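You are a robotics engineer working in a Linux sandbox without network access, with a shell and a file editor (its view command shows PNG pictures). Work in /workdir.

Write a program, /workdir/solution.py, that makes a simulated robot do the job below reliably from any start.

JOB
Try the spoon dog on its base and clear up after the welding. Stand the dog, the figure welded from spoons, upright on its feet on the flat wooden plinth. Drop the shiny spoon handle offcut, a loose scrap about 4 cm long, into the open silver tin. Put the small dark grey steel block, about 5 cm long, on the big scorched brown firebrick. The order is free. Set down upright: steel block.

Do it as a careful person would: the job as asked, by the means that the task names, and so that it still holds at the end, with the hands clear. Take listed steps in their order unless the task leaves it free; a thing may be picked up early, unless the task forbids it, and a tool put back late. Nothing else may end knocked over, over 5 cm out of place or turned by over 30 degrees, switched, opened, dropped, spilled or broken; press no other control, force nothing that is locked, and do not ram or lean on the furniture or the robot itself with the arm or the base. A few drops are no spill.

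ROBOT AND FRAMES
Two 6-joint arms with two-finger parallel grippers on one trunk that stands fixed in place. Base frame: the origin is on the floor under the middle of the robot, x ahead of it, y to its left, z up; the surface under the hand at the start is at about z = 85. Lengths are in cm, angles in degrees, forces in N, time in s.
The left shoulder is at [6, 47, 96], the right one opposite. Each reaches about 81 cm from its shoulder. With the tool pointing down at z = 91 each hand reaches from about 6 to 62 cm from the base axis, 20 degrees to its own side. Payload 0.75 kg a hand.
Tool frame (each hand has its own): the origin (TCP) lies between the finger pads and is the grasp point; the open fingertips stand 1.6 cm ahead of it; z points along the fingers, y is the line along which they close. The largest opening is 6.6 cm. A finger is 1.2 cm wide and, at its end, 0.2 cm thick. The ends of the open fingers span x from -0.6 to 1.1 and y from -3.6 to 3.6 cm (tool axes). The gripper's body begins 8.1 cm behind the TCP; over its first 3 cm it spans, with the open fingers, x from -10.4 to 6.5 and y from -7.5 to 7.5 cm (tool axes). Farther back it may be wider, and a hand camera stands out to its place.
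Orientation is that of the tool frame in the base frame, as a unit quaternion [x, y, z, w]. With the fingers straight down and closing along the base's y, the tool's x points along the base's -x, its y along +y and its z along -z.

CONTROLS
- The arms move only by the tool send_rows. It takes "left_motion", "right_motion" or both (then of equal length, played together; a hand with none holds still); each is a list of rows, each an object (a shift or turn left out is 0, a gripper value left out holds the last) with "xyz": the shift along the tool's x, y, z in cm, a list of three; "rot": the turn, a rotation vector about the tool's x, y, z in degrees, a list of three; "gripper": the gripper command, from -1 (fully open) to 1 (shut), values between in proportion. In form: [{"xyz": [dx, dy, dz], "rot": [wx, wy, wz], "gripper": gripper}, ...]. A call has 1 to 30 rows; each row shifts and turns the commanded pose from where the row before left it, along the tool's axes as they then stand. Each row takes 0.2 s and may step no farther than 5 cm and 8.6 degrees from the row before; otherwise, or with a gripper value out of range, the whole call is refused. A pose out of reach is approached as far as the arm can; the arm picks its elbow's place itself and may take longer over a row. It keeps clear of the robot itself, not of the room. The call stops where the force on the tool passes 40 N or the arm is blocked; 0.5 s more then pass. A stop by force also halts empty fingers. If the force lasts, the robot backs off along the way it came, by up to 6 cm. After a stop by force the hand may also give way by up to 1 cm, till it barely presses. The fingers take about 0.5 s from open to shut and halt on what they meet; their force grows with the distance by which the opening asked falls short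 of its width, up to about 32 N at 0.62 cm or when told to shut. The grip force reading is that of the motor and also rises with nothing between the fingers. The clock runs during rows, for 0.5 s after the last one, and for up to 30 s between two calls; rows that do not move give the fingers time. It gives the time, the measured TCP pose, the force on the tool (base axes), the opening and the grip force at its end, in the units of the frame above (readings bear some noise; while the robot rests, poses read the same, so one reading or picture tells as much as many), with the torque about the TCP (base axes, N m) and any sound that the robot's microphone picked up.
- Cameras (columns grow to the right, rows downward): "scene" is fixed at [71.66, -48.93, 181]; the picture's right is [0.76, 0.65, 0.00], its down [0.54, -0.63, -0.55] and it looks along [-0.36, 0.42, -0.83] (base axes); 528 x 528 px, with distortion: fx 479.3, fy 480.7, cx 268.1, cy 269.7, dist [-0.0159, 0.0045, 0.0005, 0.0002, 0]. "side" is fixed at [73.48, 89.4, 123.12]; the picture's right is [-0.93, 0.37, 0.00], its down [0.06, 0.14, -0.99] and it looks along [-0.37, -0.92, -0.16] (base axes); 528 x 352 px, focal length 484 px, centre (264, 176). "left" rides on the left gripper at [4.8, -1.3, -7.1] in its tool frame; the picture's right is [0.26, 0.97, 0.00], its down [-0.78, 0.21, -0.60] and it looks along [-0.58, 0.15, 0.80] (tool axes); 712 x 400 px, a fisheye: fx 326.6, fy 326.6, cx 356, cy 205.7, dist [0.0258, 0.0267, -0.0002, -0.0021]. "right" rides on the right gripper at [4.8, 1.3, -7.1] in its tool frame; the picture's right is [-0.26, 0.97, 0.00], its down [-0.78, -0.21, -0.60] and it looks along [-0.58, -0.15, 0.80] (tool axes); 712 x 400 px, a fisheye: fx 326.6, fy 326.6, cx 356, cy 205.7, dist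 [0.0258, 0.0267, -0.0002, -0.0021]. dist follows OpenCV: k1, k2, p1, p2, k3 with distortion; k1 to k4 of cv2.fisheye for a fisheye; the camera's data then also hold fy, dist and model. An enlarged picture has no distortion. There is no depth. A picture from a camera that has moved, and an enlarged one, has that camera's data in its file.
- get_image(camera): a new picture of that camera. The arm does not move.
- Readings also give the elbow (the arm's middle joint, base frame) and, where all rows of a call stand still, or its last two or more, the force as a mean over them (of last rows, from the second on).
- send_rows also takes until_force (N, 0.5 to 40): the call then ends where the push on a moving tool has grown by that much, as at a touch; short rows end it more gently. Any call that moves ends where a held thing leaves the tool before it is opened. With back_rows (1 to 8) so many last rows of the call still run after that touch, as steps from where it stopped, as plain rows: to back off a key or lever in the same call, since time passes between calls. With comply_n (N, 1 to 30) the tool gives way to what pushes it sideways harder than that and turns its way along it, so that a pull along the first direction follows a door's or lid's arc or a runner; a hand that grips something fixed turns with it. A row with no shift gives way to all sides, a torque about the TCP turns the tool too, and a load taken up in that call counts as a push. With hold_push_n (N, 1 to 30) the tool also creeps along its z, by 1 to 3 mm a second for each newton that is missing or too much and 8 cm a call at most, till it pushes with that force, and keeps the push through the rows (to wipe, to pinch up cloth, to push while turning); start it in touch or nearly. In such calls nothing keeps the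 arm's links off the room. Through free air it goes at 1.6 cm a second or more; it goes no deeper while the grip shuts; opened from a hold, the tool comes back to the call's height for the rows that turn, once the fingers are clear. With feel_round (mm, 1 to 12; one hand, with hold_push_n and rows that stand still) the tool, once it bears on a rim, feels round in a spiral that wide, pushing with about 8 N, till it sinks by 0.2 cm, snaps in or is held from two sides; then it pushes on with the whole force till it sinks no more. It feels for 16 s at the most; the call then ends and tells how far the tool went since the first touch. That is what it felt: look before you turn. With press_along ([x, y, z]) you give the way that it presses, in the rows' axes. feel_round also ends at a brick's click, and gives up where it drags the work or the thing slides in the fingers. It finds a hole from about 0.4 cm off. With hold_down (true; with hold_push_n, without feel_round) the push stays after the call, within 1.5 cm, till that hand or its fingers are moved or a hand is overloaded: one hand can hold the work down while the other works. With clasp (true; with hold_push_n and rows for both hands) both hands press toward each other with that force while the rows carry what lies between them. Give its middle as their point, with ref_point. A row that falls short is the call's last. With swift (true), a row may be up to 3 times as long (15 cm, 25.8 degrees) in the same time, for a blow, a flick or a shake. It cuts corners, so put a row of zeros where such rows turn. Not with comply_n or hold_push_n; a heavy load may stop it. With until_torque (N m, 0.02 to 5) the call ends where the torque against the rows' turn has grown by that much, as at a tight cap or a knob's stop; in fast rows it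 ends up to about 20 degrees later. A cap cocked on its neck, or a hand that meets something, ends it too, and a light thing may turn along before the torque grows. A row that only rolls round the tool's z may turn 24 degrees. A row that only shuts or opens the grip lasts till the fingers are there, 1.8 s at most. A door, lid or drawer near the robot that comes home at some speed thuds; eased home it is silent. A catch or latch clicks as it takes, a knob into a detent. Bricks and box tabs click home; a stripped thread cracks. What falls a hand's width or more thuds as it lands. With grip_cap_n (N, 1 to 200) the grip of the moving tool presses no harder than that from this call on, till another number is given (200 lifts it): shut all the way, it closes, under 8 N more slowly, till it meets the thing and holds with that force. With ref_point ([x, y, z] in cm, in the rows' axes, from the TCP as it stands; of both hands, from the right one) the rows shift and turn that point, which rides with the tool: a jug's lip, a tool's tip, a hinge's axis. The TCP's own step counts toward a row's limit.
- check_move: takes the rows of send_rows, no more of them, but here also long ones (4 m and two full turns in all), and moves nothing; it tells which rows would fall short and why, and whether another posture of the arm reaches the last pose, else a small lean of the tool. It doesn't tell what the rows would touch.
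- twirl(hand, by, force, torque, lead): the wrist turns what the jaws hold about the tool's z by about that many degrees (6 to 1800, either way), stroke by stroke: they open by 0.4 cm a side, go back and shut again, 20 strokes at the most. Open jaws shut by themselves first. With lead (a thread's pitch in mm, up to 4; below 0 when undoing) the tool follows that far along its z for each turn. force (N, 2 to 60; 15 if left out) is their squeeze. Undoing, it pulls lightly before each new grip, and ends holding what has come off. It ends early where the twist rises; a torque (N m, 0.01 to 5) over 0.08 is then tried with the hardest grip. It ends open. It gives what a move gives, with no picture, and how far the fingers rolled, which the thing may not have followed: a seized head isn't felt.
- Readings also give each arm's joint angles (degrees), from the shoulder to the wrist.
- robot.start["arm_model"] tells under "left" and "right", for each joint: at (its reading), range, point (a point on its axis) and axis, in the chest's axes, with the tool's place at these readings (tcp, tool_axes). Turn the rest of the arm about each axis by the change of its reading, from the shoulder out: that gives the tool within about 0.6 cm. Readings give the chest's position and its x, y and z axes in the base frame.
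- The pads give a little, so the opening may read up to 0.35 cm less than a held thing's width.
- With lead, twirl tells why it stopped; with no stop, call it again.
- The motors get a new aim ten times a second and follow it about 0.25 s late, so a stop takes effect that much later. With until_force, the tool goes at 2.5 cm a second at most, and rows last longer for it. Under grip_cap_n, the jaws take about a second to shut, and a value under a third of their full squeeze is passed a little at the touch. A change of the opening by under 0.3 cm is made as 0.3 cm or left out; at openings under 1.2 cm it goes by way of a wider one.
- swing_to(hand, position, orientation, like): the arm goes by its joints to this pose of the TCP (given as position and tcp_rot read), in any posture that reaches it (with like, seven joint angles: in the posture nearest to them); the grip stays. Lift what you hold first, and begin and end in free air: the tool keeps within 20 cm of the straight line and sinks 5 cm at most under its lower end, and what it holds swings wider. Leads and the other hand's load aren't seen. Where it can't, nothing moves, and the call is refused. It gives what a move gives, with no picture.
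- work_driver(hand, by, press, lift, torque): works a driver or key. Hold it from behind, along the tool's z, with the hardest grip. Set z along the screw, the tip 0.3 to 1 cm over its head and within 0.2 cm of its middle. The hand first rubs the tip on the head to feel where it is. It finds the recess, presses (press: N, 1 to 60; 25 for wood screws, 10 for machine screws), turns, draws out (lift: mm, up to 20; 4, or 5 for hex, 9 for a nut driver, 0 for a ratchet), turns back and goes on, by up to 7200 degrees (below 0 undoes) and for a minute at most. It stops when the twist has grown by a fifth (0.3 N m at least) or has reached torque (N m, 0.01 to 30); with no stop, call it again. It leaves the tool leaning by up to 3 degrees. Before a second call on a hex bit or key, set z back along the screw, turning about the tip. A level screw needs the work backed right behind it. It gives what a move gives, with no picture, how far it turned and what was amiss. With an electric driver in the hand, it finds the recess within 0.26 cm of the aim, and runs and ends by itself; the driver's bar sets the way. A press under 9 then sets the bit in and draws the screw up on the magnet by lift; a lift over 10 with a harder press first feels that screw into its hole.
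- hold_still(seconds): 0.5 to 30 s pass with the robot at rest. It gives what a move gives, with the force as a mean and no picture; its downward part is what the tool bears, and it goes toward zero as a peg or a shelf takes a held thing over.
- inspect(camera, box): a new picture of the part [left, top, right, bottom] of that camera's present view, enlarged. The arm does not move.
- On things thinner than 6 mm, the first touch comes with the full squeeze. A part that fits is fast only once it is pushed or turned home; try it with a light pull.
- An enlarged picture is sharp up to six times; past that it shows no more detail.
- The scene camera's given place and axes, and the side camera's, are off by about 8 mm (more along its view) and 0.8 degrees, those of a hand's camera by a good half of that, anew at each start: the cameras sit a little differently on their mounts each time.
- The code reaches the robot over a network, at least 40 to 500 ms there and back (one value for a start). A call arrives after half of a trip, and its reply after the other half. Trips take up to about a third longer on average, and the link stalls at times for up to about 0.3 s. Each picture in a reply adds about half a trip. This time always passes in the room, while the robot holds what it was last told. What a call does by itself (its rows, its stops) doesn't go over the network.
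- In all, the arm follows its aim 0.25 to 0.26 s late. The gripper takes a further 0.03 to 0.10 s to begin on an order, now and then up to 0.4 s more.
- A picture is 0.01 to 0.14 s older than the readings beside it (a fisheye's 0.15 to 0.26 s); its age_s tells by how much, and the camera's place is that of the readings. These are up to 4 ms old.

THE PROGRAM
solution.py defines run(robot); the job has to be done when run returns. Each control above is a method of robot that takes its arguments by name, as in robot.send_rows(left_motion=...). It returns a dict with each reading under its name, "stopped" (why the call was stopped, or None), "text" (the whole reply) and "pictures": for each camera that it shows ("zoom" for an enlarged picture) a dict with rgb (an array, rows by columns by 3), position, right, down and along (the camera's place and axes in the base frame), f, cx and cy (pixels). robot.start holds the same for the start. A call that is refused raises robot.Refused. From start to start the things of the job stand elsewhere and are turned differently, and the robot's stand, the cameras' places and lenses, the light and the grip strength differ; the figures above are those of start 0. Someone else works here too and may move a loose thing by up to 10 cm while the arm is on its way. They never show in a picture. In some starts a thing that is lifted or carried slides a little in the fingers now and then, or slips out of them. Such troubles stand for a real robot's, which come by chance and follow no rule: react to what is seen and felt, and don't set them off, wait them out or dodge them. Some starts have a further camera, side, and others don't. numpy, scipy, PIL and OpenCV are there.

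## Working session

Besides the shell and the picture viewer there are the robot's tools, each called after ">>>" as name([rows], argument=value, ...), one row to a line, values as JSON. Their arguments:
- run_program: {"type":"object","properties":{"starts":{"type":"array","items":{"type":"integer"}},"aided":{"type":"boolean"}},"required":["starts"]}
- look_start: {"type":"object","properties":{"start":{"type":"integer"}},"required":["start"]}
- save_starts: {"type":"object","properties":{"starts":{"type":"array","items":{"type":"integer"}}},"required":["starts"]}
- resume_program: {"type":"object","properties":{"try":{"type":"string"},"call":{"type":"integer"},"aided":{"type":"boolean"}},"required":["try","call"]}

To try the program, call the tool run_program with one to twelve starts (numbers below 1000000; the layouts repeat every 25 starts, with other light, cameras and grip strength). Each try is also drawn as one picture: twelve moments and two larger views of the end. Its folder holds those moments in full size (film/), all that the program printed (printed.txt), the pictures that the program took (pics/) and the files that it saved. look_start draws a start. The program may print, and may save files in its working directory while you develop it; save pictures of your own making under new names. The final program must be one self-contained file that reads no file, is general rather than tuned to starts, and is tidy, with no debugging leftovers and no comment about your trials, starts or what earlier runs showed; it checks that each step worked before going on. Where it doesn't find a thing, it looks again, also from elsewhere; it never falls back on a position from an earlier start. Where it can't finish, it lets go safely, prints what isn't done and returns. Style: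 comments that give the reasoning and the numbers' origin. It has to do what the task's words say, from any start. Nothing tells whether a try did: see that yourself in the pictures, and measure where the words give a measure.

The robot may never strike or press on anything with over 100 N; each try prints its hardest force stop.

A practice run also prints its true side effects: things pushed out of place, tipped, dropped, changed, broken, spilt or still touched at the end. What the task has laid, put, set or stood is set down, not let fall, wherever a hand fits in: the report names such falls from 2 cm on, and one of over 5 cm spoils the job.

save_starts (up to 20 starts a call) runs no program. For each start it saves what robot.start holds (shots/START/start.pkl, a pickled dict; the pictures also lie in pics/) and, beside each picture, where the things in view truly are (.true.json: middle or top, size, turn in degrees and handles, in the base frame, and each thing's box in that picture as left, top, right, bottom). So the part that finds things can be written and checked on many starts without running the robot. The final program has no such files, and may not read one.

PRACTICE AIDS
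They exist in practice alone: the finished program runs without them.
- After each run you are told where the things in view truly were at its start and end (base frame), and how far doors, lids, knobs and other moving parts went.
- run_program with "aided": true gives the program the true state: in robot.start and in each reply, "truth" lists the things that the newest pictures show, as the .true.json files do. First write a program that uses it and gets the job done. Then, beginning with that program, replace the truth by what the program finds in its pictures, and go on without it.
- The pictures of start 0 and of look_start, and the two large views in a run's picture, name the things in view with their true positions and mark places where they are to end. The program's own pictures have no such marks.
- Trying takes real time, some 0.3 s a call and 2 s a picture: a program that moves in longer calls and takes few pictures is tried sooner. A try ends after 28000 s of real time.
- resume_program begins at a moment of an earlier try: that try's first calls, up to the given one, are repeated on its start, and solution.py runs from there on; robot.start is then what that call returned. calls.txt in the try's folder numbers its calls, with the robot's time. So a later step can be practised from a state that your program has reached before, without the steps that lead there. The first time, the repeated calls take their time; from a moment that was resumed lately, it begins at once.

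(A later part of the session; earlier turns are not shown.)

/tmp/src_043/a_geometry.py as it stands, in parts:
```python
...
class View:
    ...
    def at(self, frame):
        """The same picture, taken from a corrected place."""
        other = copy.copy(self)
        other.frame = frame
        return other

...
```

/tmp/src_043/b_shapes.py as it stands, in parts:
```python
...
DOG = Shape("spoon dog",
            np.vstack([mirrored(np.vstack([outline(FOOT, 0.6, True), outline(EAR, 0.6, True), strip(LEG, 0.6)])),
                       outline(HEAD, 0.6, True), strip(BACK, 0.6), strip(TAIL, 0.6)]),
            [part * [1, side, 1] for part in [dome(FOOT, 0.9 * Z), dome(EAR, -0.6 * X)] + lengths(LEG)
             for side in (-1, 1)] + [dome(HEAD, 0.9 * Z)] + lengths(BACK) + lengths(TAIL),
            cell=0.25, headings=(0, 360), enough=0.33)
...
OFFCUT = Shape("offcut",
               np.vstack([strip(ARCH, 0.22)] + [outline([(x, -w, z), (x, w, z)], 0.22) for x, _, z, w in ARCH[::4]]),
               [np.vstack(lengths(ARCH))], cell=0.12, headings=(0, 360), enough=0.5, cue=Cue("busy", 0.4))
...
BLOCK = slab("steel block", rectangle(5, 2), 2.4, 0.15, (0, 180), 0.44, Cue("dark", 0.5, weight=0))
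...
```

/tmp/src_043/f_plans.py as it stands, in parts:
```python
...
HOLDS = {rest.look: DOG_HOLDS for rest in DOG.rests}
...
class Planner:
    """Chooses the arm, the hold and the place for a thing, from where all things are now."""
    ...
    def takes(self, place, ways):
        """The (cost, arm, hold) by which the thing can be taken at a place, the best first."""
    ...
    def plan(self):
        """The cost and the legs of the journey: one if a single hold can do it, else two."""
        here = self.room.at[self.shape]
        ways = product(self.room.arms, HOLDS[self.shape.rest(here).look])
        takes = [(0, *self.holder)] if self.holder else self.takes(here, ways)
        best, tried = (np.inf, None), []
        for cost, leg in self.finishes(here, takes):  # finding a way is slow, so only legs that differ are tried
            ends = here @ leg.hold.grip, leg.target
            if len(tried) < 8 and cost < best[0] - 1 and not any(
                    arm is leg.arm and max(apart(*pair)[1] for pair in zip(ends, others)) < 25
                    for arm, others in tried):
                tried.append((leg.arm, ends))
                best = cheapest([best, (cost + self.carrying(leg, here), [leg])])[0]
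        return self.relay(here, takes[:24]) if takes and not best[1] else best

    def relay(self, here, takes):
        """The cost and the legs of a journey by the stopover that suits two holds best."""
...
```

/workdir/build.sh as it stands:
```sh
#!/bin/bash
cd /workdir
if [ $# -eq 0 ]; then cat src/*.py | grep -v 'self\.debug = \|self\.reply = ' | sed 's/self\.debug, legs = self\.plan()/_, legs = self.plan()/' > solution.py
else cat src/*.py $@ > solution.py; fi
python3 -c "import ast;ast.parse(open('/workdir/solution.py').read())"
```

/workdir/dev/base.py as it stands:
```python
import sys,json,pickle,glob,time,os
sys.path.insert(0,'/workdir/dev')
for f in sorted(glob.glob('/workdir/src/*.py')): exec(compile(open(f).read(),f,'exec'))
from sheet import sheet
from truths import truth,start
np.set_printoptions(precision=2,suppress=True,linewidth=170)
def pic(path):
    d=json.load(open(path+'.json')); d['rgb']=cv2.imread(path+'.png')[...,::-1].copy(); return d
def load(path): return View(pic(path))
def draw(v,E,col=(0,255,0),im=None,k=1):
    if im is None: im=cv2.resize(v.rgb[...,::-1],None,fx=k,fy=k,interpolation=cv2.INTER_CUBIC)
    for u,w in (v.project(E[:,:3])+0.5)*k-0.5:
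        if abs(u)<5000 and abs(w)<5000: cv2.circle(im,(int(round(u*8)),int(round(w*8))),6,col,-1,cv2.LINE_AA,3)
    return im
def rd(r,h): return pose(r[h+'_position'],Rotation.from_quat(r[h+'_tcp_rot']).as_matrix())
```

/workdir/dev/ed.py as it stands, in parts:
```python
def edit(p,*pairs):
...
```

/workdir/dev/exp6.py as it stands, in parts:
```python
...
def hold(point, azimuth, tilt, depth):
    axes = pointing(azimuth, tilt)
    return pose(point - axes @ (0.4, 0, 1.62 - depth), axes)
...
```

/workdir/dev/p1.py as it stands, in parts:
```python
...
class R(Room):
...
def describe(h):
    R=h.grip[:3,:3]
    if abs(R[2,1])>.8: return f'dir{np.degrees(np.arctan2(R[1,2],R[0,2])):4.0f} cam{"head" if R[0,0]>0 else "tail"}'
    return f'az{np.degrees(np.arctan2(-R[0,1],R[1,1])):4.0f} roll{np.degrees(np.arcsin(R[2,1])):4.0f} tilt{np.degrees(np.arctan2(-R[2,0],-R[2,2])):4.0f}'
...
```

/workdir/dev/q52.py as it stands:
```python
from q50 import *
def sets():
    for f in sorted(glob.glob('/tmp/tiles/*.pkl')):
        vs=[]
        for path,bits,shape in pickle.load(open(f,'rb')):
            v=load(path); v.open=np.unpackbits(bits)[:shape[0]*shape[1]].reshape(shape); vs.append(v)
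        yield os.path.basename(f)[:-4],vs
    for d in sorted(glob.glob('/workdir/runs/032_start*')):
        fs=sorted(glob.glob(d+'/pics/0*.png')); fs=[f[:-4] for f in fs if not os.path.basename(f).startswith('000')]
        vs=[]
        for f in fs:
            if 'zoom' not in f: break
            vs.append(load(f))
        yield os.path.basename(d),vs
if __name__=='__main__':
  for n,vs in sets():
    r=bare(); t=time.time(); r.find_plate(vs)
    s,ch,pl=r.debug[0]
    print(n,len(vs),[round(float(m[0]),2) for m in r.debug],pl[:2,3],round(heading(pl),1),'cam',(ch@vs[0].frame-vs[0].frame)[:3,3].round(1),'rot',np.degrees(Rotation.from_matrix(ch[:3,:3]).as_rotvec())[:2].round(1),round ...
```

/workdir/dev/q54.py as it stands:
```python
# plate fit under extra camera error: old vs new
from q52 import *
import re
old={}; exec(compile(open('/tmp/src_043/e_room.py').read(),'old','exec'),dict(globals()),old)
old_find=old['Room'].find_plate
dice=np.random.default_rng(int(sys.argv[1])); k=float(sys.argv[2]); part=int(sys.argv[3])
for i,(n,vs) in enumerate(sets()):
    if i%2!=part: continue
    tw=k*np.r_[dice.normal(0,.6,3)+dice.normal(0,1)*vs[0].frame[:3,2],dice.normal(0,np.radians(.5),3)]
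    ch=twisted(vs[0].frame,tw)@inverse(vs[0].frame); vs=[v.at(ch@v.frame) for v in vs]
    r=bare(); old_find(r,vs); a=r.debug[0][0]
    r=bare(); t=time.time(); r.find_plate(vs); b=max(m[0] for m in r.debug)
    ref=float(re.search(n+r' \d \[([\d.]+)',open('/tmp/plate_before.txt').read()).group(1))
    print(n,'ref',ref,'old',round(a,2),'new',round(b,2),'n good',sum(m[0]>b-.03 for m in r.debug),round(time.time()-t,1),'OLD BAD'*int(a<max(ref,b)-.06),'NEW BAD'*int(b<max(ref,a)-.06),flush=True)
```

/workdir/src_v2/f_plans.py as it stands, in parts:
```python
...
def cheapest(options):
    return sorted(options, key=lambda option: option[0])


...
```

```bash
cd /workdir && (OMP_NUM_THREADS=1 python3 -u dev/q54.py 3 1.4 0 > /tmp/a0.txt 2>&1 &  OMP_NUM_THREADS=1 python3 -u dev/q54.py 5 1.4 1 > /tmp/a1.txt 2>&1; wait); cat /tmp/a0.txt /tmp/a1.txt | grep -c ref; grep -h "BAD\|Error" /tmp/a0.txt /tmp/a1.txt
```

```text
74
026_start105 ref 0.69 old 0.45 new 0.69 n good 2 5.3 OLD BAD 
026_start123 ref 0.75 old 0.56 new 0.75 n good 1 5.7 OLD BAD 
026_start104 ref 0.78 old 0.62 new 0.78 n good 2 5.3 OLD BAD 
026_start115 ref 0.73 old 0.61 new 0.61 n good 2 5.4 OLD BAD NEW BAD
030_start202 ref 0.67 old 0.41 new 0.68 n good 2 4.9 OLD BAD 
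031_start218 ref 0.77 old 0.34 new 0.77 n good 2 5.9 OLD BAD 
043_start230 ref 0.64 old 0.36 new 0.64 n good 2 5.2 OLD BAD 
032_start1003 ref 0.74 old 0.58 new 0.74 n good 1 5.8 OLD BAD 
```

```bash
cd /workdir && cat dev/p1.py | head -40; cat > dev/p10.py <<'EOF'
# offcut: direct vs relay
from p1 import *
for n in map(int,sys.argv[1:]):
    s=''
    for gone in (1,):
        room=R(n); t0=time.time()
        if gone: room.at.pop(BLOCK); room.at.pop(DOG)
        P=Planner(room,OFFCUT); c,legs=P.plan()
        s+=f'{c:4.1f} '+' + '.join(l.arm.side[0]+describe(l.hold)+f' hc{l.hold.cost:.1f}' for l in legs or [])+f' {time.time()-t0:.0f}s | '
        if legs and len(legs)==1 and c>9:
            here=room.at[OFFCUT]; takes=P.takes(here,product(room.arms,HOLDS[OFFCUT])); c,legs=P.relay(here,takes[:24])
            s+=f'RELAY {c:4.1f} '+' + '.join(l.arm.side[0]+describe(l.hold)+f' hc{l.hold.cost:.1f}' for l in legs or [])+f' {time.time()-t0:.0f}s | '
    print(f'{n:2}',s,flush=True)
EOF
(OMP_NUM_THREADS=1 timeout 560 python3 -u dev/p10.py $(seq 0 12) > /tmp/a0.txt 2>&1 &  OMP_NUM_THREADS=1 timeout 560 python3 -u dev/p10.py $(seq 13 24) > /tmp/a1.txt 2>&1; wait); cat /tmp/a0.txt /tmp/a1.txt
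```

```text
from base import *
class A(Arm):
    def __init__(s,side):
        s.side,s.sign=side,1 if side=='left' else -1; s.shoulder=s.foot=np.array([6.,47*s.sign,96]); s.bias=np.zeros(6); s.measured=[]; s.gap=6.6; s.home=s.read=pose((24,47*s.sign,114),DOWN)
class R(Room):
    def __init__(s,n):
        tr=truth(n); tr=tr if isinstance(tr,dict) else {t['name']:t for t in tr}
        s.upset=None; s.arms=[A('left'),A('right')]; d=np.array(tr['spoon dog']['centre'][:2])
        s.bench=Bench(pose(np.r_[d-(4.85,3.05),87]))
        P=lambda n,z,dy:pose(np.r_[tr[n]['centre'][:2],z],turn(Z,tr[n]['yaw']+dy))
        s.at={DOG:P('spoon dog',87,180),PLINTH:P('wooden plinth',87,0),TIN:P('quench tin',85,0),BLOCK:P('steel block',87,90),
              BRICK:pose(np.r_[d+(-1.7,19.05),87]),OFFCUT:pose(np.r_[d+(-13.15,21.75),87],turn(Z,68))}
def describe(h):
    R=h.grip[:3,:3]
    if abs(R[2,1])>.8: return f'dir{np.degrees(np.arctan2(R[1,2],R[0,2])):4.0f} cam{"head" if R[0,0]>0 else "tail"}'
    return f'az{np.degrees(np.arctan2(-R[0,1],R[1,1])):4.0f} roll{np.degrees(np.arcsin(R[2,1])):4.0f} tilt{np.degrees(np.arctan2(-R[2,0],-R[2,2])):4.0f}'
if __name__=='__main__':
  for n in map(int,sys.argv[1:]):
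    room=R(n)
    for shape in [eval(x) for x in os.environ.get("S","OFFCUT,BLOCK,DOG").split(",")]:
        for k in range(3):
            t0=time.time(); pl=Planner(room,shape)
            try: leg=pl.leg()
            except Trouble as e: print(n,e,round(time.time()-t0,1)); break
            O=leg.target@inverse(leg.hold.grip)
            rel=inverse(room.at[BASES[shape]])@O
            print(f'{n:2} {shape.name[-6:]:6} {leg.arm.side:5}',describe(leg.hold),f'cost {pl.debug:.1f}','->' if leg.last else 'RELAY',(rel if leg.last else O)[:3,3].round(1),round(heading(rel if leg.last else O)),leg.arm.posture(leg.target)[3:].round(),f'{time.time()-t0:.1f}s')
            room.at[shape]=O
            if leg.last: break
        if shape is OFFCUT: room.at.pop(OFFCUT)
 0 10.4 raz  -0 roll -15 tilt  15 hc1.8 8s | RELAY 13.2 laz  -0 roll -15 tilt  -0 hc1.4 + raz  -0 roll   0 tilt  -0 hc0.0 28s | 
 1  7.9 laz  -0 roll -15 tilt  -0 hc1.4 7s | 
 2  7.3 laz  -0 roll -15 tilt  -0 hc1.4 5s | 
 3 10.8 raz  -0 roll -15 tilt  15 hc1.8 7s | RELAY 13.8 laz  -0 roll -15 tilt  -0 hc1.4 + raz  -0 roll   0 tilt  -0 hc0.0 27s | 
 4  7.9 laz  -0 roll -15 tilt  -0 hc1.4 7s | 
 5  7.6 laz  -0 roll -15 tilt  -0 hc1.4 5s | 
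 6  7.4 laz  -0 roll -15 tilt  -0 hc1.4 8s | 
 7  7.2 laz  -0 roll -15 tilt  -0 hc1.4 6s | 
 8 13.8 laz 180 roll   9 tilt  15 hc1.1 11s | RELAY 13.5 laz  -0 roll -15 tilt  -0 hc1.4 + raz  -0 roll   0 tilt  -0 hc0.0 32s | 
 9  7.5 laz  -0 roll -15 tilt  -0 hc1.4 7s | 
10  8.4 laz  -0 roll -15 tilt  -0 hc1.4 7s | 
11  7.9 laz  -0 roll -15 tilt  -0 hc1.4 7s | 
12 10.2 raz  -0 roll -15 tilt  15 hc1.8 8s | RELAY 13.3 laz  -0 roll -15 tilt  -0 hc1.4 + raz  -0 roll   0 tilt  -0 hc0.0 30s | 
13 10.3 raz  -0 roll -15 tilt  15 hc1.8 7s | RELAY 13.5 laz  -0 roll -15 tilt  -0 hc1.4 + raz  -0 roll   0 tilt  -0 hc0.0 29s | 
14  7.8 laz  -0 roll -15 tilt  -0 hc1.4 5s | 
15  7.4 laz  -0 roll -15 tilt  -0 hc1.4 8s | 
16 10.4 raz  -0 roll -15 tilt  15 hc1.8 7s | RELAY 13.5 laz  -0 roll -15 tilt  -0 hc1.4 + raz  -0 roll   0 tilt  -0 hc0.0 28s | 
17  9.4 raz  -0 roll -15 tilt  15 hc1.8 5s | RELAY 13.3 laz  -0 roll -15 tilt  -0 hc1.4 + raz  -0 roll   0 tilt  -0 hc0.0 25s | 
18  7.5 laz  -0 roll -15 tilt  -0 hc1.4 7s | 
19 10.5 raz  -0 roll -15 tilt  15 hc1.8 7s | RELAY 13.6 laz  -0 roll -15 tilt  -0 hc1.4 + raz  -0 roll   0 tilt  -0 hc0.0 29s | 
20  7.6 laz  -0 roll -15 tilt  -0 hc1.4 6s | 
21 10.5 raz  -0 roll -15 tilt  15 hc1.8 8s | RELAY 13.6 laz  -0 roll -15 tilt  -0 hc1.4 + raz  -0 roll   0 tilt  -0 hc0.0 30s | 
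22  8.0 laz  -0 roll -15 tilt  -0 hc1.4 7s | 
23  8.0 laz  -0 roll -15 tilt  -0 hc1.4 10s | 
24  7.7 laz  -0 roll -15 tilt  -0 hc1.4 5s | 
```

```bash
cd /workdir && python3 - <<'EOF'
import sys; sys.path.insert(0,'dev')
from ed import edit
edit('src/f_plans.py',
('''        return self.relay(here, takes[:24]) if takes and not best[1] else best
''','''        if takes and best[0] > 13:  # two easy legs cost about that much
            best = cheapest([best, self.relay(here, takes[:24])])[0]
        return best
'''),
('''one if a single hold can do it, else two."""''','''one if a single hold does it well, else two."""'''))
EOF
./build.sh dev/log.py && awk 'length>120' src/*.py; cp -r src src_v5
```

```text
BRICK.body = np.vstack([BRICK.body, outline([(-0.51, 9.79, 2.87), (-12.48, -1.72, 2.87)], 0.3)[:, :3]])  # 3.5 mm of jags
```

>>> run_program(starts=[239,244,232,235,238,240], aided=true)

```text
start 239: the program ran to its end; ended at 233 s after 97 calls; force stops 0; side effects: none; picture: runs/044_start239/film.png
truly, at the start (base frame, cm): spoon dog middle [48.6, 12.8, 96.2], turned -152.0 degrees; wooden plinth middle [38.6, -12.2, 88.2], turned 166.0 degrees; spoon handle offcut middle [35.4, 34.5, 87.5], turned -112.0 degrees; quench tin middle [73.8, 18.2, 90.7], turned -126.0 degrees; steel block middle [31.3, 10.5, 88.2], turned -131.0 degrees; scorched firebrick middle [46.9, 31.8, 88.5], turned -90.0 degrees; lamp arm middle [56.0, -55.4, 120.1], turned to 0.0 degrees (shut 0.0, open 35.0); earth clamp lever middle [31.3, 45.0, 89.8], turned to -1.0 degrees (shut 0.0, open 22.0); earth clamp middle [31.3, 44.6, 86.2], turned -90.0 degrees; bent spoon leg middle [42.6, 54.5, 91.1], turned -110.0 degrees; lamp button middle [53.6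, -56.2, 86.6], slid to -0.0 (shut 0.0, open 0.4); welding plate middle [43.8, 9.7, 86.0], turned -90.0 degrees; bent spoon leg middle [37.9, 61.7, 91.1], turned -80.0 degrees; pliers middle [54.8, 51.1, 85.8], turned 90.0 degrees
truly, at the end (base frame, cm): spoon dog middle [40.0, -10.6, 98.7], turned -179.0 degrees; wooden plinth middle [38.6, -12.2, 88.2], turned 166.0 degrees; spoon handle offcut middle [76.3, 17.4, 85.9], turned -57.0 degrees; quench tin middle [73.8, 18.2, 90.7], turned -126.0 degrees; steel block middle [49.0, 32.3, 91.1], turned -88.0 degrees; scorched firebrick middle [46.9, 31.8, 88.5], turned -90.0 degrees; earth clamp lever middle [31.3, 45.0, 89.8], turned to -1.0 degrees (shut 0.0, open 22.0); earth clamp middle [31.3, 44.6, 86.2], turned -90.0 degrees; bent spoon leg middle [42.6, 54.5, 91.1], turned -110.0 degrees; bent spoon leg middle [37.9, 61.7, 91.1], turned -80.0 degrees; lamp arm middle [56.0, -55.4, 120.1], turned to 0.0 degrees (shut 0.0, open 35.0); lamp button middle [53.6, -56.2, 86.6], slid to -0.0 (shut 0.0, open 0.4); pliers middle [54.8, 51.1, 85.8], turned 90.0 degrees; teaspoon middle [36.5, 76.0, 85.4], turned -90.0 degrees
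truly, parts that move: lamp arm turns from 0 (shut) to 35 (open) degrees: 0 at the start, 0 to 0 on the way, 0 at the end; earth clamp lever turns from 0 (shut) to 22 (open) degrees: -1 at the start, -1 to -1 on the way, -1 at the end; lamp button slides from 0 (shut) to 4 (open) mm: -0 at the start, -0 to -0 on the way, -0 at the end; lamp head turns from 0 (shut) to 60 (open) degrees: 0 at the start, 0 to 0 on the way, 0 at the end; top bench drawer slides from 0 (shut) to 380 (open) mm: 0 at the start, 0 to 0 on the way, 0 at the end; tape hook slides from 0 (shut) to 70 (open) mm: -0 at the start, -0 to -0 on the way, -0 at the end
spoon dog to the plinth: done
steel block to the firebrick: done
offcut to the tin: done

start 244: the program ran to its end; ended at 390 s after 151 calls; force stops 0; side effects: none; picture: runs/044_start244/film.png
truly, at the start (base frame, cm): spoon dog middle [43.6, -12.2, 96.2], turned -152.0 degrees; wooden plinth middle [34.4, -31.5, 88.2], turned -175.0 degrees; spoon handle offcut middle [30.4, 9.5, 87.5], turned -112.0 degrees; quench tin middle [72.9, -20.3, 90.7], turned -173.0 degrees; steel block middle [26.8, -11.7, 88.2], turned 175.0 degrees; scorched firebrick middle [41.9, 6.8, 88.5], turned -90.0 degrees; bent spoon leg middle [32.9, 36.7, 91.1], turned -80.0 degrees; teaspoon middle [31.5, 51.0, 85.4], turned -90.0 degrees; welding plate middle [38.8, -15.3, 86.0], turned -90.0 degrees; teaspoon middle [39.9, 48.5, 85.4], turned -93.0 degrees; bent spoon leg middle [37.6, 29.5, 91.1], turned -110.0 degrees; teaspoon middle [44.6, 48.0, 85.4], turned -86.0 degrees; spoon handle middle [34.1, 62.5, 85.4], turned to 0.0 degrees (shut 0.0, open 90.0); spoon handle middle [39.2, 61.5, 85.4], turned to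 0.0 degrees (shut 0.0, open 90.0); spoon handle middle [44.8, 61.5, 85.4], turned to 0.0 degrees (shut 0.0, open 90.0); earth clamp lever middle [26.3, 20.0, 89.8], turned to -1.0 degrees (shut 0.0, open 22.0)
truly, at the end (base frame, cm): spoon dog middle [35.3, -31.0, 98.7], turned -173.0 degrees; wooden plinth middle [34.4, -31.5, 88.2], turned -175.0 degrees; spoon handle offcut middle [72.2, -20.7, 85.9], turned -179.0 degrees; quench tin middle [72.9, -20.3, 90.7], turned -173.0 degrees; steel block middle [43.5, 7.5, 91.1], turned -152.0 degrees; scorched firebrick middle [41.9, 6.8, 88.5], turned -90.0 degrees; bent spoon leg middle [32.9, 36.7, 91.1], turned -80.0 degrees; teaspoon middle [31.5, 51.0, 85.4], turned -90.0 degrees; teaspoon middle [39.9, 48.5, 85.4], turned -93.0 degrees; bent spoon leg middle [37.6, 29.5, 91.1], turned -110.0 degrees; spoon handle middle [34.1, 62.5, 85.4], turned to 0.0 degrees (shut 0.0, open 90.0); teaspoon middle [44.6, 48.0, 85.4], turned -86.0 degrees; spoon handle middle [39.2, 61.5, 85.4], turned to 0.0 degrees (shut 0.0, open 90.0); earth clamp lever middle [26.3, 20.0, 89.8], turned to -1.0 degrees (shut 0.0, open 22.0); spoon handle middle [44.8, 61.5, 85.4], turned to 0.0 degrees (shut 0.0, open 90.0); earth clamp middle [26.3, 19.6, 86.2], turned -90.0 degrees
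truly, parts that move: spoon handle turns from 0 (shut) to 90 (open) degrees: 0 at the start, 0 to 0 on the way, 0 at the end; spoon handle turns from 0 (shut) to 90 (open) degrees: 0 at the start, 0 to 0 on the way, 0 at the end; spoon handle turns from 0 (shut) to 90 (open) degrees: 0 at the start, 0 to 0 on the way, 0 at the end; earth clamp lever turns from 0 (shut) to 22 (open) degrees: -1 at the start, -1 to -1 on the way, -1 at the end; lamp head turns from 0 (shut) to 60 (open) degrees: 0 at the start, 0 to 0 on the way, 0 at the end; lamp arm turns from 0 (shut) to 35 (open) degrees: 0 at the start, 0 to 0 on the way, 0 at the end; top bench drawer slides from 0 (shut) to 380 (open) mm: 0 at the start, 0 to 0 on the way, 0 at the end; spoon handle turns from 0 (shut) to 90 (open) degrees: 0 at the start, 0 to 0 on the way, 0 at the end
the steel block is not where it should be
spoon dog to the plinth: done
steel block to the firebrick: done
offcut to the tin: done

start 232: the program ran to its end; ended at 259 s after 93 calls; force stops 0; side effects: none; picture: runs/044_start232/film.png
truly, at the start (base frame, cm): spoon dog middle [48.6, 7.8, 96.2], turned -152.0 degrees; wooden plinth middle [47.0, -11.1, 88.2], turned -179.0 degrees; spoon handle offcut middle [35.4, 29.5, 87.5], turned -112.0 degrees; quench tin middle [69.9, 15.4, 90.7], turned 94.0 degrees; steel block middle [30.5, 5.1, 88.2], turned -173.0 degrees; scorched firebrick middle [46.9, 26.8, 88.5], turned -90.0 degrees; earth clamp lever middle [31.3, 40.0, 89.8], turned to -1.0 degrees (shut 0.0, open 22.0); lamp arm middle [56.0, -60.4, 120.1], turned to 0.0 degrees (shut 0.0, open 35.0); earth clamp middle [31.3, 39.6, 86.2], turned -90.0 degrees; bent spoon leg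 middle [42.6, 49.5, 91.1], turned -110.0 degrees; bent spoon leg middle [37.9, 56.7, 91.1], turned -80.0 degrees; welding plate middle [43.8, 4.7, 86.0], turned -90.0 degrees; lamp button middle [53.6, -61.2, 86.6], slid to -0.0 (shut 0.0, open 0.4); pliers middle [54.8, 46.1, 85.8], turned 90.0 degrees
truly, at the end (base frame, cm): spoon dog middle [47.9, -9.1, 98.7], turned -163.0 degrees; wooden plinth middle [47.0, -11.1, 88.2], turned -179.0 degrees; spoon handle offcut middle [72.6, 16.1, 85.9], turned 152.0 degrees; quench tin middle [69.9, 15.4, 90.7], turned 94.0 degrees; steel block middle [48.8, 27.6, 91.1], turned -135.0 degrees; scorched firebrick middle [46.9, 26.8, 88.5], turned -90.0 degrees; earth clamp lever middle [31.3, 40.0, 89.8], turned to -1.0 degrees (shut 0.0, open 22.0); earth clamp middle [31.3, 39.6, 86.2], turned -90.0 degrees; bent spoon leg middle [42.6, 49.5, 91.1], turned -110.0 degrees; lamp arm middle [56.0, -60.4, 120.1], turned to 0.0 degrees (shut 0.0, open 35.0); pliers middle [54.8, 46.1, 85.8], turned 90.0 degrees; lamp button middle [53.6, -61.2, 86.6], slid to -0.0 (shut 0.0, open 0.4)
truly, parts that move: earth clamp lever turns from 0 (shut) to 22 (open) degrees: -1 at the start, -1 to -1 on the way, -1 at the end; lamp arm turns from 0 (shut) to 35 (open) degrees: 0 at the start, 0 to 0 on the way, 0 at the end; lamp button slides from 0 (shut) to 4 (open) mm: -0 at the start, -0 to -0 on the way, -0 at the end; lamp head turns from 0 (shut) to 60 (open) degrees: 0 at the start, 0 to 0 on the way, 0 at the end; top bench drawer slides from 0 (shut) to 380 (open) mm: 0 at the start, 0 to 0 on the way, 0 at the end; tape hook slides from 0 (shut) to 70 (open) mm: -0 at the start, -0 to -0 on the way, -0 at the end
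spoon dog to the plinth: done
steel block to the firebrick: done
offcut to the tin: done

start 235: the program ran to its end; ended at 251 s after 91 calls; force stops 0; side effects: none; picture: runs/044_start235/film.png
truly, at the start (base frame, cm): spoon dog middle [43.6, 17.8, 96.2], turned -152.0 degrees; wooden plinth middle [38.5, -7.3, 88.2], turned -177.0 degrees; spoon handle offcut middle [30.4, 39.5, 87.5], turned -112.0 degrees; quench tin middle [74.1, 16.9, 90.7], turned 49.0 degrees; steel block middle [25.1, 24.5, 88.2], turned 163.0 degrees; scorched firebrick middle [41.9, 36.8, 88.5], turned -90.0 degrees; lamp arm middle [51.0, -50.4, 120.1], turned to 0.0 degrees (shut 0.0, open 35.0); earth clamp lever middle [26.3, 50.0, 89.8], turned to -1.0 degrees (shut 0.0, open 22.0); lamp button middle [48.6, -51.2, 86.6], slid to -0.0 (shut 0.0, open 0.4); welding plate middle [38.8, 14.7, 86.0], turned -90.0 degrees; earth clamp middle [26.3, 49.6, 86.2], turned -90.0 degrees; lamp head middle [23.8, -36.7, 149.3], turned to 0.0 degrees (shut 0.0, open 60.0); bent spoon leg middle [37.6, 59.5, 91.1], turned -110.0 degrees; bent spoon leg middle [32.9, 66.7, 91.1], turned -80.0 degrees; pliers middle [49.8, 56.1, 85.8], turned 90.0 degrees
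truly, at the end (base frame, cm): spoon dog middle [39.0, -5.2, 98.7], turned -164.0 degrees; wooden plinth middle [38.5, -7.3, 88.2], turned -177.0 degrees; spoon handle offcut middle [71.3, 15.8, 85.9], turned -90.0 degrees; quench tin middle [74.1, 16.8, 90.7], turned 49.0 degrees; steel block middle [43.9, 37.3, 91.1], turned -165.0 degrees; scorched firebrick middle [41.9, 36.8, 88.5], turned -90.0 degrees; earth clamp lever middle [26.3, 50.0, 89.8], turned to -1.0 degrees (shut 0.0, open 22.0); lamp arm middle [51.0, -50.4, 120.1], turned to 0.0 degrees (shut 0.0, open 35.0); earth clamp middle [26.3, 49.6, 86.2], turned -90.0 degrees; bent spoon leg middle [37.6, 59.5, 91.1], turned -110.0 degrees; bent spoon leg middle [32.9, 66.7, 91.1], turned -80.0 degrees; lamp button middle [48.6, -51.2, 86.6], slid to -0.0 (shut 0.0, open 0.4); lamp head middle [23.8, -36.7, 149.3], turned to 0.0 degrees (shut 0.0, open 60.0); pliers middle [49.8, 56.1, 85.8], turned 90.0 degrees; welding plate middle [38.8, 14.7, 86.0], turned -90.0 degrees; broken firebrick middle [59.9, 51.0, 86.5], turned -90.0 degrees
truly, parts that move: lamp arm turns from 0 (shut) to 35 (open) degrees: 0 at the start, 0 to 0 on the way, 0 at the end; earth clamp lever turns from 0 (shut) to 22 (open) degrees: -1 at the start, -1 to -1 on the way, -1 at the end; lamp button slides from 0 (shut) to 4 (open) mm: -0 at the start, -0 to -0 on the way, -0 at the end; lamp head turns from 0 (shut) to 60 (open) degrees: 0 at the start, 0 to 0 on the way, 0 at the end; top bench drawer slides from 0 (shut) to 380 (open) mm: 0 at the start, 0 to 0 on the way, 0 at the end
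spoon dog to the plinth: done
steel block to the firebrick: done
offcut to the tin: done

start 238: the program ran to its end; ended at 257 s after 96 calls; force stops 0; side effects: none; picture: runs/044_start238/film.png
truly, at the start (base frame, cm): spoon dog middle [43.6, -12.2, 96.2], turned -152.0 degrees; wooden plinth middle [36.6, -36.8, 88.2], turned 18.0 degrees; spoon handle offcut middle [30.4, 9.5, 87.5], turned -112.0 degrees; quench tin middle [70.1, -13.3, 90.7], turned -136.0 degrees; steel block middle [26.5, -14.3, 88.2], turned -42.0 degrees; scorched firebrick middle [41.9, 6.8, 88.5], turned -90.0 degrees; bent spoon leg middle [32.9, 36.7, 91.1], turned -80.0 degrees; teaspoon middle [31.5, 51.0, 85.4], turned -90.0 degrees; teaspoon middle [39.9, 48.5, 85.4], turned -93.0 degrees; bent spoon leg middle [37.6, 29.5, 91.1], turned -110.0 degrees; teaspoon middle [44.6, 48.0, 85.4], turned -86.0 degrees; spoon handle middle [34.1, 62.5, 85.4], turned to 0.0 degrees (shut 0.0, open 90.0); spoon handle middle [39.2, 61.5, 85.4], turned to 0.0 degrees (shut 0.0, open 90.0); welding plate middle [38.8, -15.3, 86.0], turned -90.0 degrees; spoon handle middle [44.8, 61.5, 85.4], turned to 0.0 degrees (shut 0.0, open 90.0); earth clamp lever middle [26.3, 20.0, 89.8], turned to -1.0 degrees (shut 0.0, open 22.0)
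truly, at the end (base frame, cm): spoon dog middle [37.3, -36.4, 98.7], turned -161.0 degrees; wooden plinth middle [36.6, -36.8, 88.2], turned 18.0 degrees; spoon handle offcut middle [68.1, -14.9, 85.9], turned 5.0 degrees; quench tin middle [70.1, -13.3, 90.7], turned -136.0 degrees; steel block middle [42.3, 6.1, 91.1], turned 166.0 degrees; scorched firebrick middle [41.9, 6.8, 88.5], turned -90.0 degrees; bent spoon leg middle [32.9, 36.7, 91.1], turned -80.0 degrees; teaspoon middle [31.5, 51.0, 85.4], turned -90.0 degrees; teaspoon middle [39.9, 48.5, 85.4], turned -93.0 degrees; bent spoon leg middle [37.6, 29.5, 91.1], turned -110.0 degrees; spoon handle middle [34.1, 62.5, 85.4], turned to 0.0 degrees (shut 0.0, open 90.0); teaspoon middle [44.6, 48.0, 85.4], turned -86.0 degrees; spoon handle middle [39.2, 61.5, 85.4], turned to 0.0 degrees (shut 0.0, open 90.0); earth clamp lever middle [26.3, 20.0, 89.8], turned to -1.0 degrees (shut 0.0, open 22.0); earth clamp middle [26.3, 19.6, 86.2], turned -90.0 degrees; spoon handle middle [44.8, 61.5, 85.4], turned to 0.0 degrees (shut 0.0, open 90.0)
truly, parts that move: spoon handle turns from 0 (shut) to 90 (open) degrees: 0 at the start, 0 to 0 on the way, 0 at the end; spoon handle turns from 0 (shut) to 90 (open) degrees: 0 at the start, 0 to 0 on the way, 0 at the end; spoon handle turns from 0 (shut) to 90 (open) degrees: 0 at the start, 0 to 0 on the way, 0 at the end; earth clamp lever turns from 0 (shut) to 22 (open) degrees: -1 at the start, -1.1 to -1 on the way, -1 at the end; lamp head turns from 0 (shut) to 60 (open) degrees: 0 at the start, 0 to 0 on the way, 0 at the end; lamp arm turns from 0 (shut) to 35 (open) degrees: 0 at the start, 0 to 0 on the way, 0 at the end; spoon handle turns from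 0 (shut) to 90 (open) degrees: 0 at the start, 0 to 0 on the way, 0 at the end; tape hook slides from 0 (shut) to 70 (open) mm: -0 at the start, -0 to -0 on the way, -0 at the end
spoon dog to the plinth: done
steel block to the firebrick: done
offcut to the tin: done

start 240: the program ran to its end; ended at 275 s after 111 calls; force stops 0; side effects: none; picture: runs/044_start240/film.png
truly, at the start (base frame, cm): spoon dog middle [43.6, 7.8, 96.2], turned -152.0 degrees; wooden plinth middle [35.7, -16.0, 88.2], turned -165.0 degrees; spoon handle offcut middle [30.4, 29.5, 87.5], turned -112.0 degrees; quench tin middle [65.3, 8.4, 90.7], turned 113.0 degrees; steel block middle [25.6, 10.2, 88.2], turned 31.0 degrees; scorched firebrick middle [41.9, 26.8, 88.5], turned -90.0 degrees; lamp arm middle [51.0, -60.4, 120.1], turned to 0.0 degrees (shut 0.0, open 35.0); earth clamp lever middle [26.3, 40.0, 89.8], turned to -1.0 degrees (shut 0.0, open 22.0); earth clamp middle [26.3, 39.6, 86.2], turned -90.0 degrees; lamp button middle [48.6, -61.2, 86.6], slid to -0.0 (shut 0.0, open 0.4); welding plate middle [38.8, 4.7, 86.0], turned -90.0 degrees; bent spoon leg middle [37.6, 49.5, 91.1], turned -110.0 degrees; bent spoon leg middle [32.9, 56.7, 91.1], turned -80.0 degrees
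truly, at the end (base frame, cm): spoon dog middle [36.4, -15.8, 98.7], turned -165.0 degrees; wooden plinth middle [35.7, -16.0, 88.2], turned -165.0 degrees; spoon handle offcut middle [63.5, 6.1, 85.9], turned 173.0 degrees; quench tin middle [65.3, 8.4, 90.7], turned 113.0 degrees; steel block middle [44.0, 27.5, 91.1], turned 91.0 degrees; scorched firebrick middle [41.9, 26.8, 88.5], turned -90.0 degrees; earth clamp lever middle [26.3, 40.0, 89.8], turned to -1.0 degrees (shut 0.0, open 22.0); bent spoon leg middle [32.9, 56.7, 91.1], turned -80.0 degrees; bent spoon leg middle [37.6, 49.5, 91.1], turned -110.0 degrees; earth clamp middle [26.3, 39.6, 86.2], turned -90.0 degrees; lamp arm middle [51.0, -60.4, 120.1], turned to 0.0 degrees (shut 0.0, open 35.0); pliers middle [49.8, 46.1, 85.8], turned 90.0 degrees; teaspoon middle [31.5, 71.0, 85.4], turned -90.0 degrees; lamp button middle [48.6, -61.2, 86.6], slid to -0.0 (shut 0.0, open 0.4); teaspoon middle [39.9, 68.5, 85.4], turned -93.0 degrees; teaspoon middle [44.6, 68.0, 85.4], turned -86.0 degrees
truly, parts that move: lamp arm turns from 0 (shut) to 35 (open) degrees: 0 at the start, 0 to 0 on the way, 0 at the end; earth clamp lever turns from 0 (shut) to 22 (open) degrees: -1 at the start, -1 to -1 on the way, -1 at the end; lamp button slides from 0 (shut) to 4 (open) mm: -0 at the start, -0 to -0 on the way, -0 at the end; lamp head turns from 0 (shut) to 60 (open) degrees: 0 at the start, 0 to 0 on the way, 0 at the end; top bench drawer slides from 0 (shut) to 380 (open) mm: 0 at the start, 0 to 0 on the way, 0 at the end; tape hook slides from 0 (shut) to 70 (open) mm: -0 at the start, -0 to -0 on the way, -0 at the end
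the steel block is not where it should be
spoon dog to the plinth: done
steel block to the firebrick: done
offcut to the tin: done
```

```bash
cd /workdir && for s in 244 240; do echo == $s; grep -n "PLAN\|TROUBLE\|STOP\|SOUND\|ORDER\|plate" runs/044_start$s/out.txt | cut -c1-170; n=$(grep -n TROUBLE runs/044_start$s/out.txt | head -1 | cut -d: -f1); sed -n "$((n-8)),$((n+8))p" runs/044_start$s/out.txt | cut -c1-190; done; grep -h "plate" runs/044_*/out.txt
```

```text
== 244
1:[8] plate [np.float64(0.81), np.float64(0.81)]
13:[13] ORDER ['spoon dog', 'steel block', 'offcut']
14:[13] PLAN spoon dog right dir-65 camhead dip3 cost 2.3 last [ 33.25 -30.17  99.29]
36:[43] PLAN steel block left az180 roll0 tilt30 cost 2.7 last [43.36  8.3  92.28]
48:[57]    STOP [] stopped in row 13 (left hand): the held thing left the tool; the commanded pose is now the measured one
50:[57] TROUBLE the steel block is not where it should be
56:[68] PLAN steel block left az180 roll0 tilt15 cost 2.2 last [43.45  8.09 92.27]
74:[94] PLAN offcut left az180 roll-15 tilt-0 cost 17.2 RELAY [30.18 -0.26 89.  ]
91:[121] PLAN offcut right az180 roll0 tilt-0 cost 7.9 last [ 71.61 -20.68 100.83]
104:[139]    SOUND ['heard: thud'] []
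[49]   seek offcut True 0.74 2nd 0.44 [30.13 10.41 87.  ] -113  | true [29.96 10.39 87.5 ] yaw 68 tilt 6
[50]  move True left [ 0.16 -0.09 -0.07] 0.3
[52]   seek steel block True 0.6 2nd 0.34 [ 26.42 -10.8   86.99] 85  | true [ 26.22 -10.79  88.2 ] yaw -95 tilt 0
[52]   seek offcut True 0.71 2nd 0.43 [29.93  9.7  87.  ] -107  | true [29.96 10.39 87.5 ] yaw 68 tilt 6
[53]  move True left [-0.05  0.11 -0.03] 0.3
[56]  shut gap 1.95 32.7
[57]    STOP [] stopped in row 13 (left hand): the held thing left the tool; the commanded pose is now the measured one
[57] travel left False [43.  8. 94.] [74] left 14.0 gap 0.0
[57] TROUBLE the steel block is not where it should be
[58]  open [33.88 -2.2  92.79]
[60] travel left True [ 24.  47. 114.] [54, 60, 56, 56] left 0.2 gap 4.99
[66]   seek steel block True 0.73 2nd 0.32 [32.3  -4.59 87.  ] 93  | true [32.16 -4.63 88.2 ] yaw -86 tilt 0
[67] travel right True [ 26. -10. 113.] [40, 42] left 0.2 gap 3.59
[68]   seek steel block True 0.7 2nd 0.48 [32.31 -4.61 87.  ] 93  | true [32.16 -4.63 88.2 ] yaw -86 tilt 0
[68] PLAN steel block left az180 roll0 tilt15 cost 2.2 last [43.45  8.09 92.27]
[69]  open [ 24.11  47.09 114.  ]
[70] travel right True [ 24. -47. 114.] [41, 42] left 0.3 gap 3.59
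== 240
1:[7] plate [np.float64(0.6), np.float64(0.6)]
13:[12] ORDER ['spoon dog', 'steel block', 'offcut']
14:[12] PLAN spoon dog left dir-60 camhead dip3 cost 2.0 last [ 34.51 -14.67  99.29]
37:[40] PLAN steel block left az180 roll0 tilt-0 cost 1.8 last [43.14 28.41 92.19]
46:[53]    STOP [] stopped in row 12 (left hand): the held thing left the tool; the commanded pose is now the measured one
48:[53] TROUBLE the steel block is not where it should be
54:[63] PLAN steel block left az180 roll0 tilt15 cost 2.1 last [42.97 28.6  92.27]
71:[85] PLAN offcut left az-0 roll-9 tilt-0 cost 7.4 last [ 63.79  10.55 100.55]
83:[101]    SOUND ['heard: thud'] []
[43]  look left (201, 217) [ 0.31 -0.12  0.19] [-1.1 -0.1  0.4]
[44]   seek steel block True 0.62 2nd 0.3 [24.86 11.11 87.  ] 122  | true [24.67 11.15 88.2 ] yaw 122 tilt 0
[45]  move True left [ 0.02 -0.07  0.16] 0.5
[47]   seek steel block True 0.67 2nd 0.35 [24.87 11.11 87.  ] 122  | true [24.67 11.15 88.2 ] yaw 122 tilt 0
[49]  move True left [0.01 0.02 0.01] 0.0
[52]  shut gap 1.94 33.0
[53]    STOP [] stopped in row 12 (left hand): the held thing left the tool; the commanded pose is now the measured one
[53] travel left False [43. 28. 94.] [79] left 14.6 gap 0.0
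[53] TROUBLE the steel block is not where it should be
[54]  open [32.7  18.19 93.14]
[56] travel left True [ 24.  47. 114.] [36, 37, 36, 37] left 0.4 gap 5.02
[61]   seek steel block True 0.59 2nd 0.34 [31.23 17.1  87.  ] 146  | true [31.01 17.11 88.2 ] yaw 147 tilt 0
[62] travel left True [ 21.  22. 113.] [28, 29] left 0.4 gap 5.02
[63]   seek steel block True 0.57 2nd 0.4 [31.24 17.09 87.  ] 146  | true [31.01 17.11 88.2 ] yaw 147 tilt 0
[63] PLAN steel block left az180 roll0 tilt15 cost 2.1 last [42.97 28.6  92.27]
[64]  open [ 21.79  21.67 113.16]
[65] travel left True [30. 18. 96.] [22, 22, 23, 22] left 0.5 gap 5.02
[8] plate [np.float64(0.7), np.float64(0.69)]
[8] plate [np.float64(0.79), np.float64(0.78)]
[8] plate [np.float64(0.8), np.float64(0.8)]
[8] plate [np.float64(0.8), np.float64(0.8)]
[7] plate [np.float64(0.6), np.float64(0.6)]
[8] plate [np.float64(0.81), np.float64(0.81)]
```

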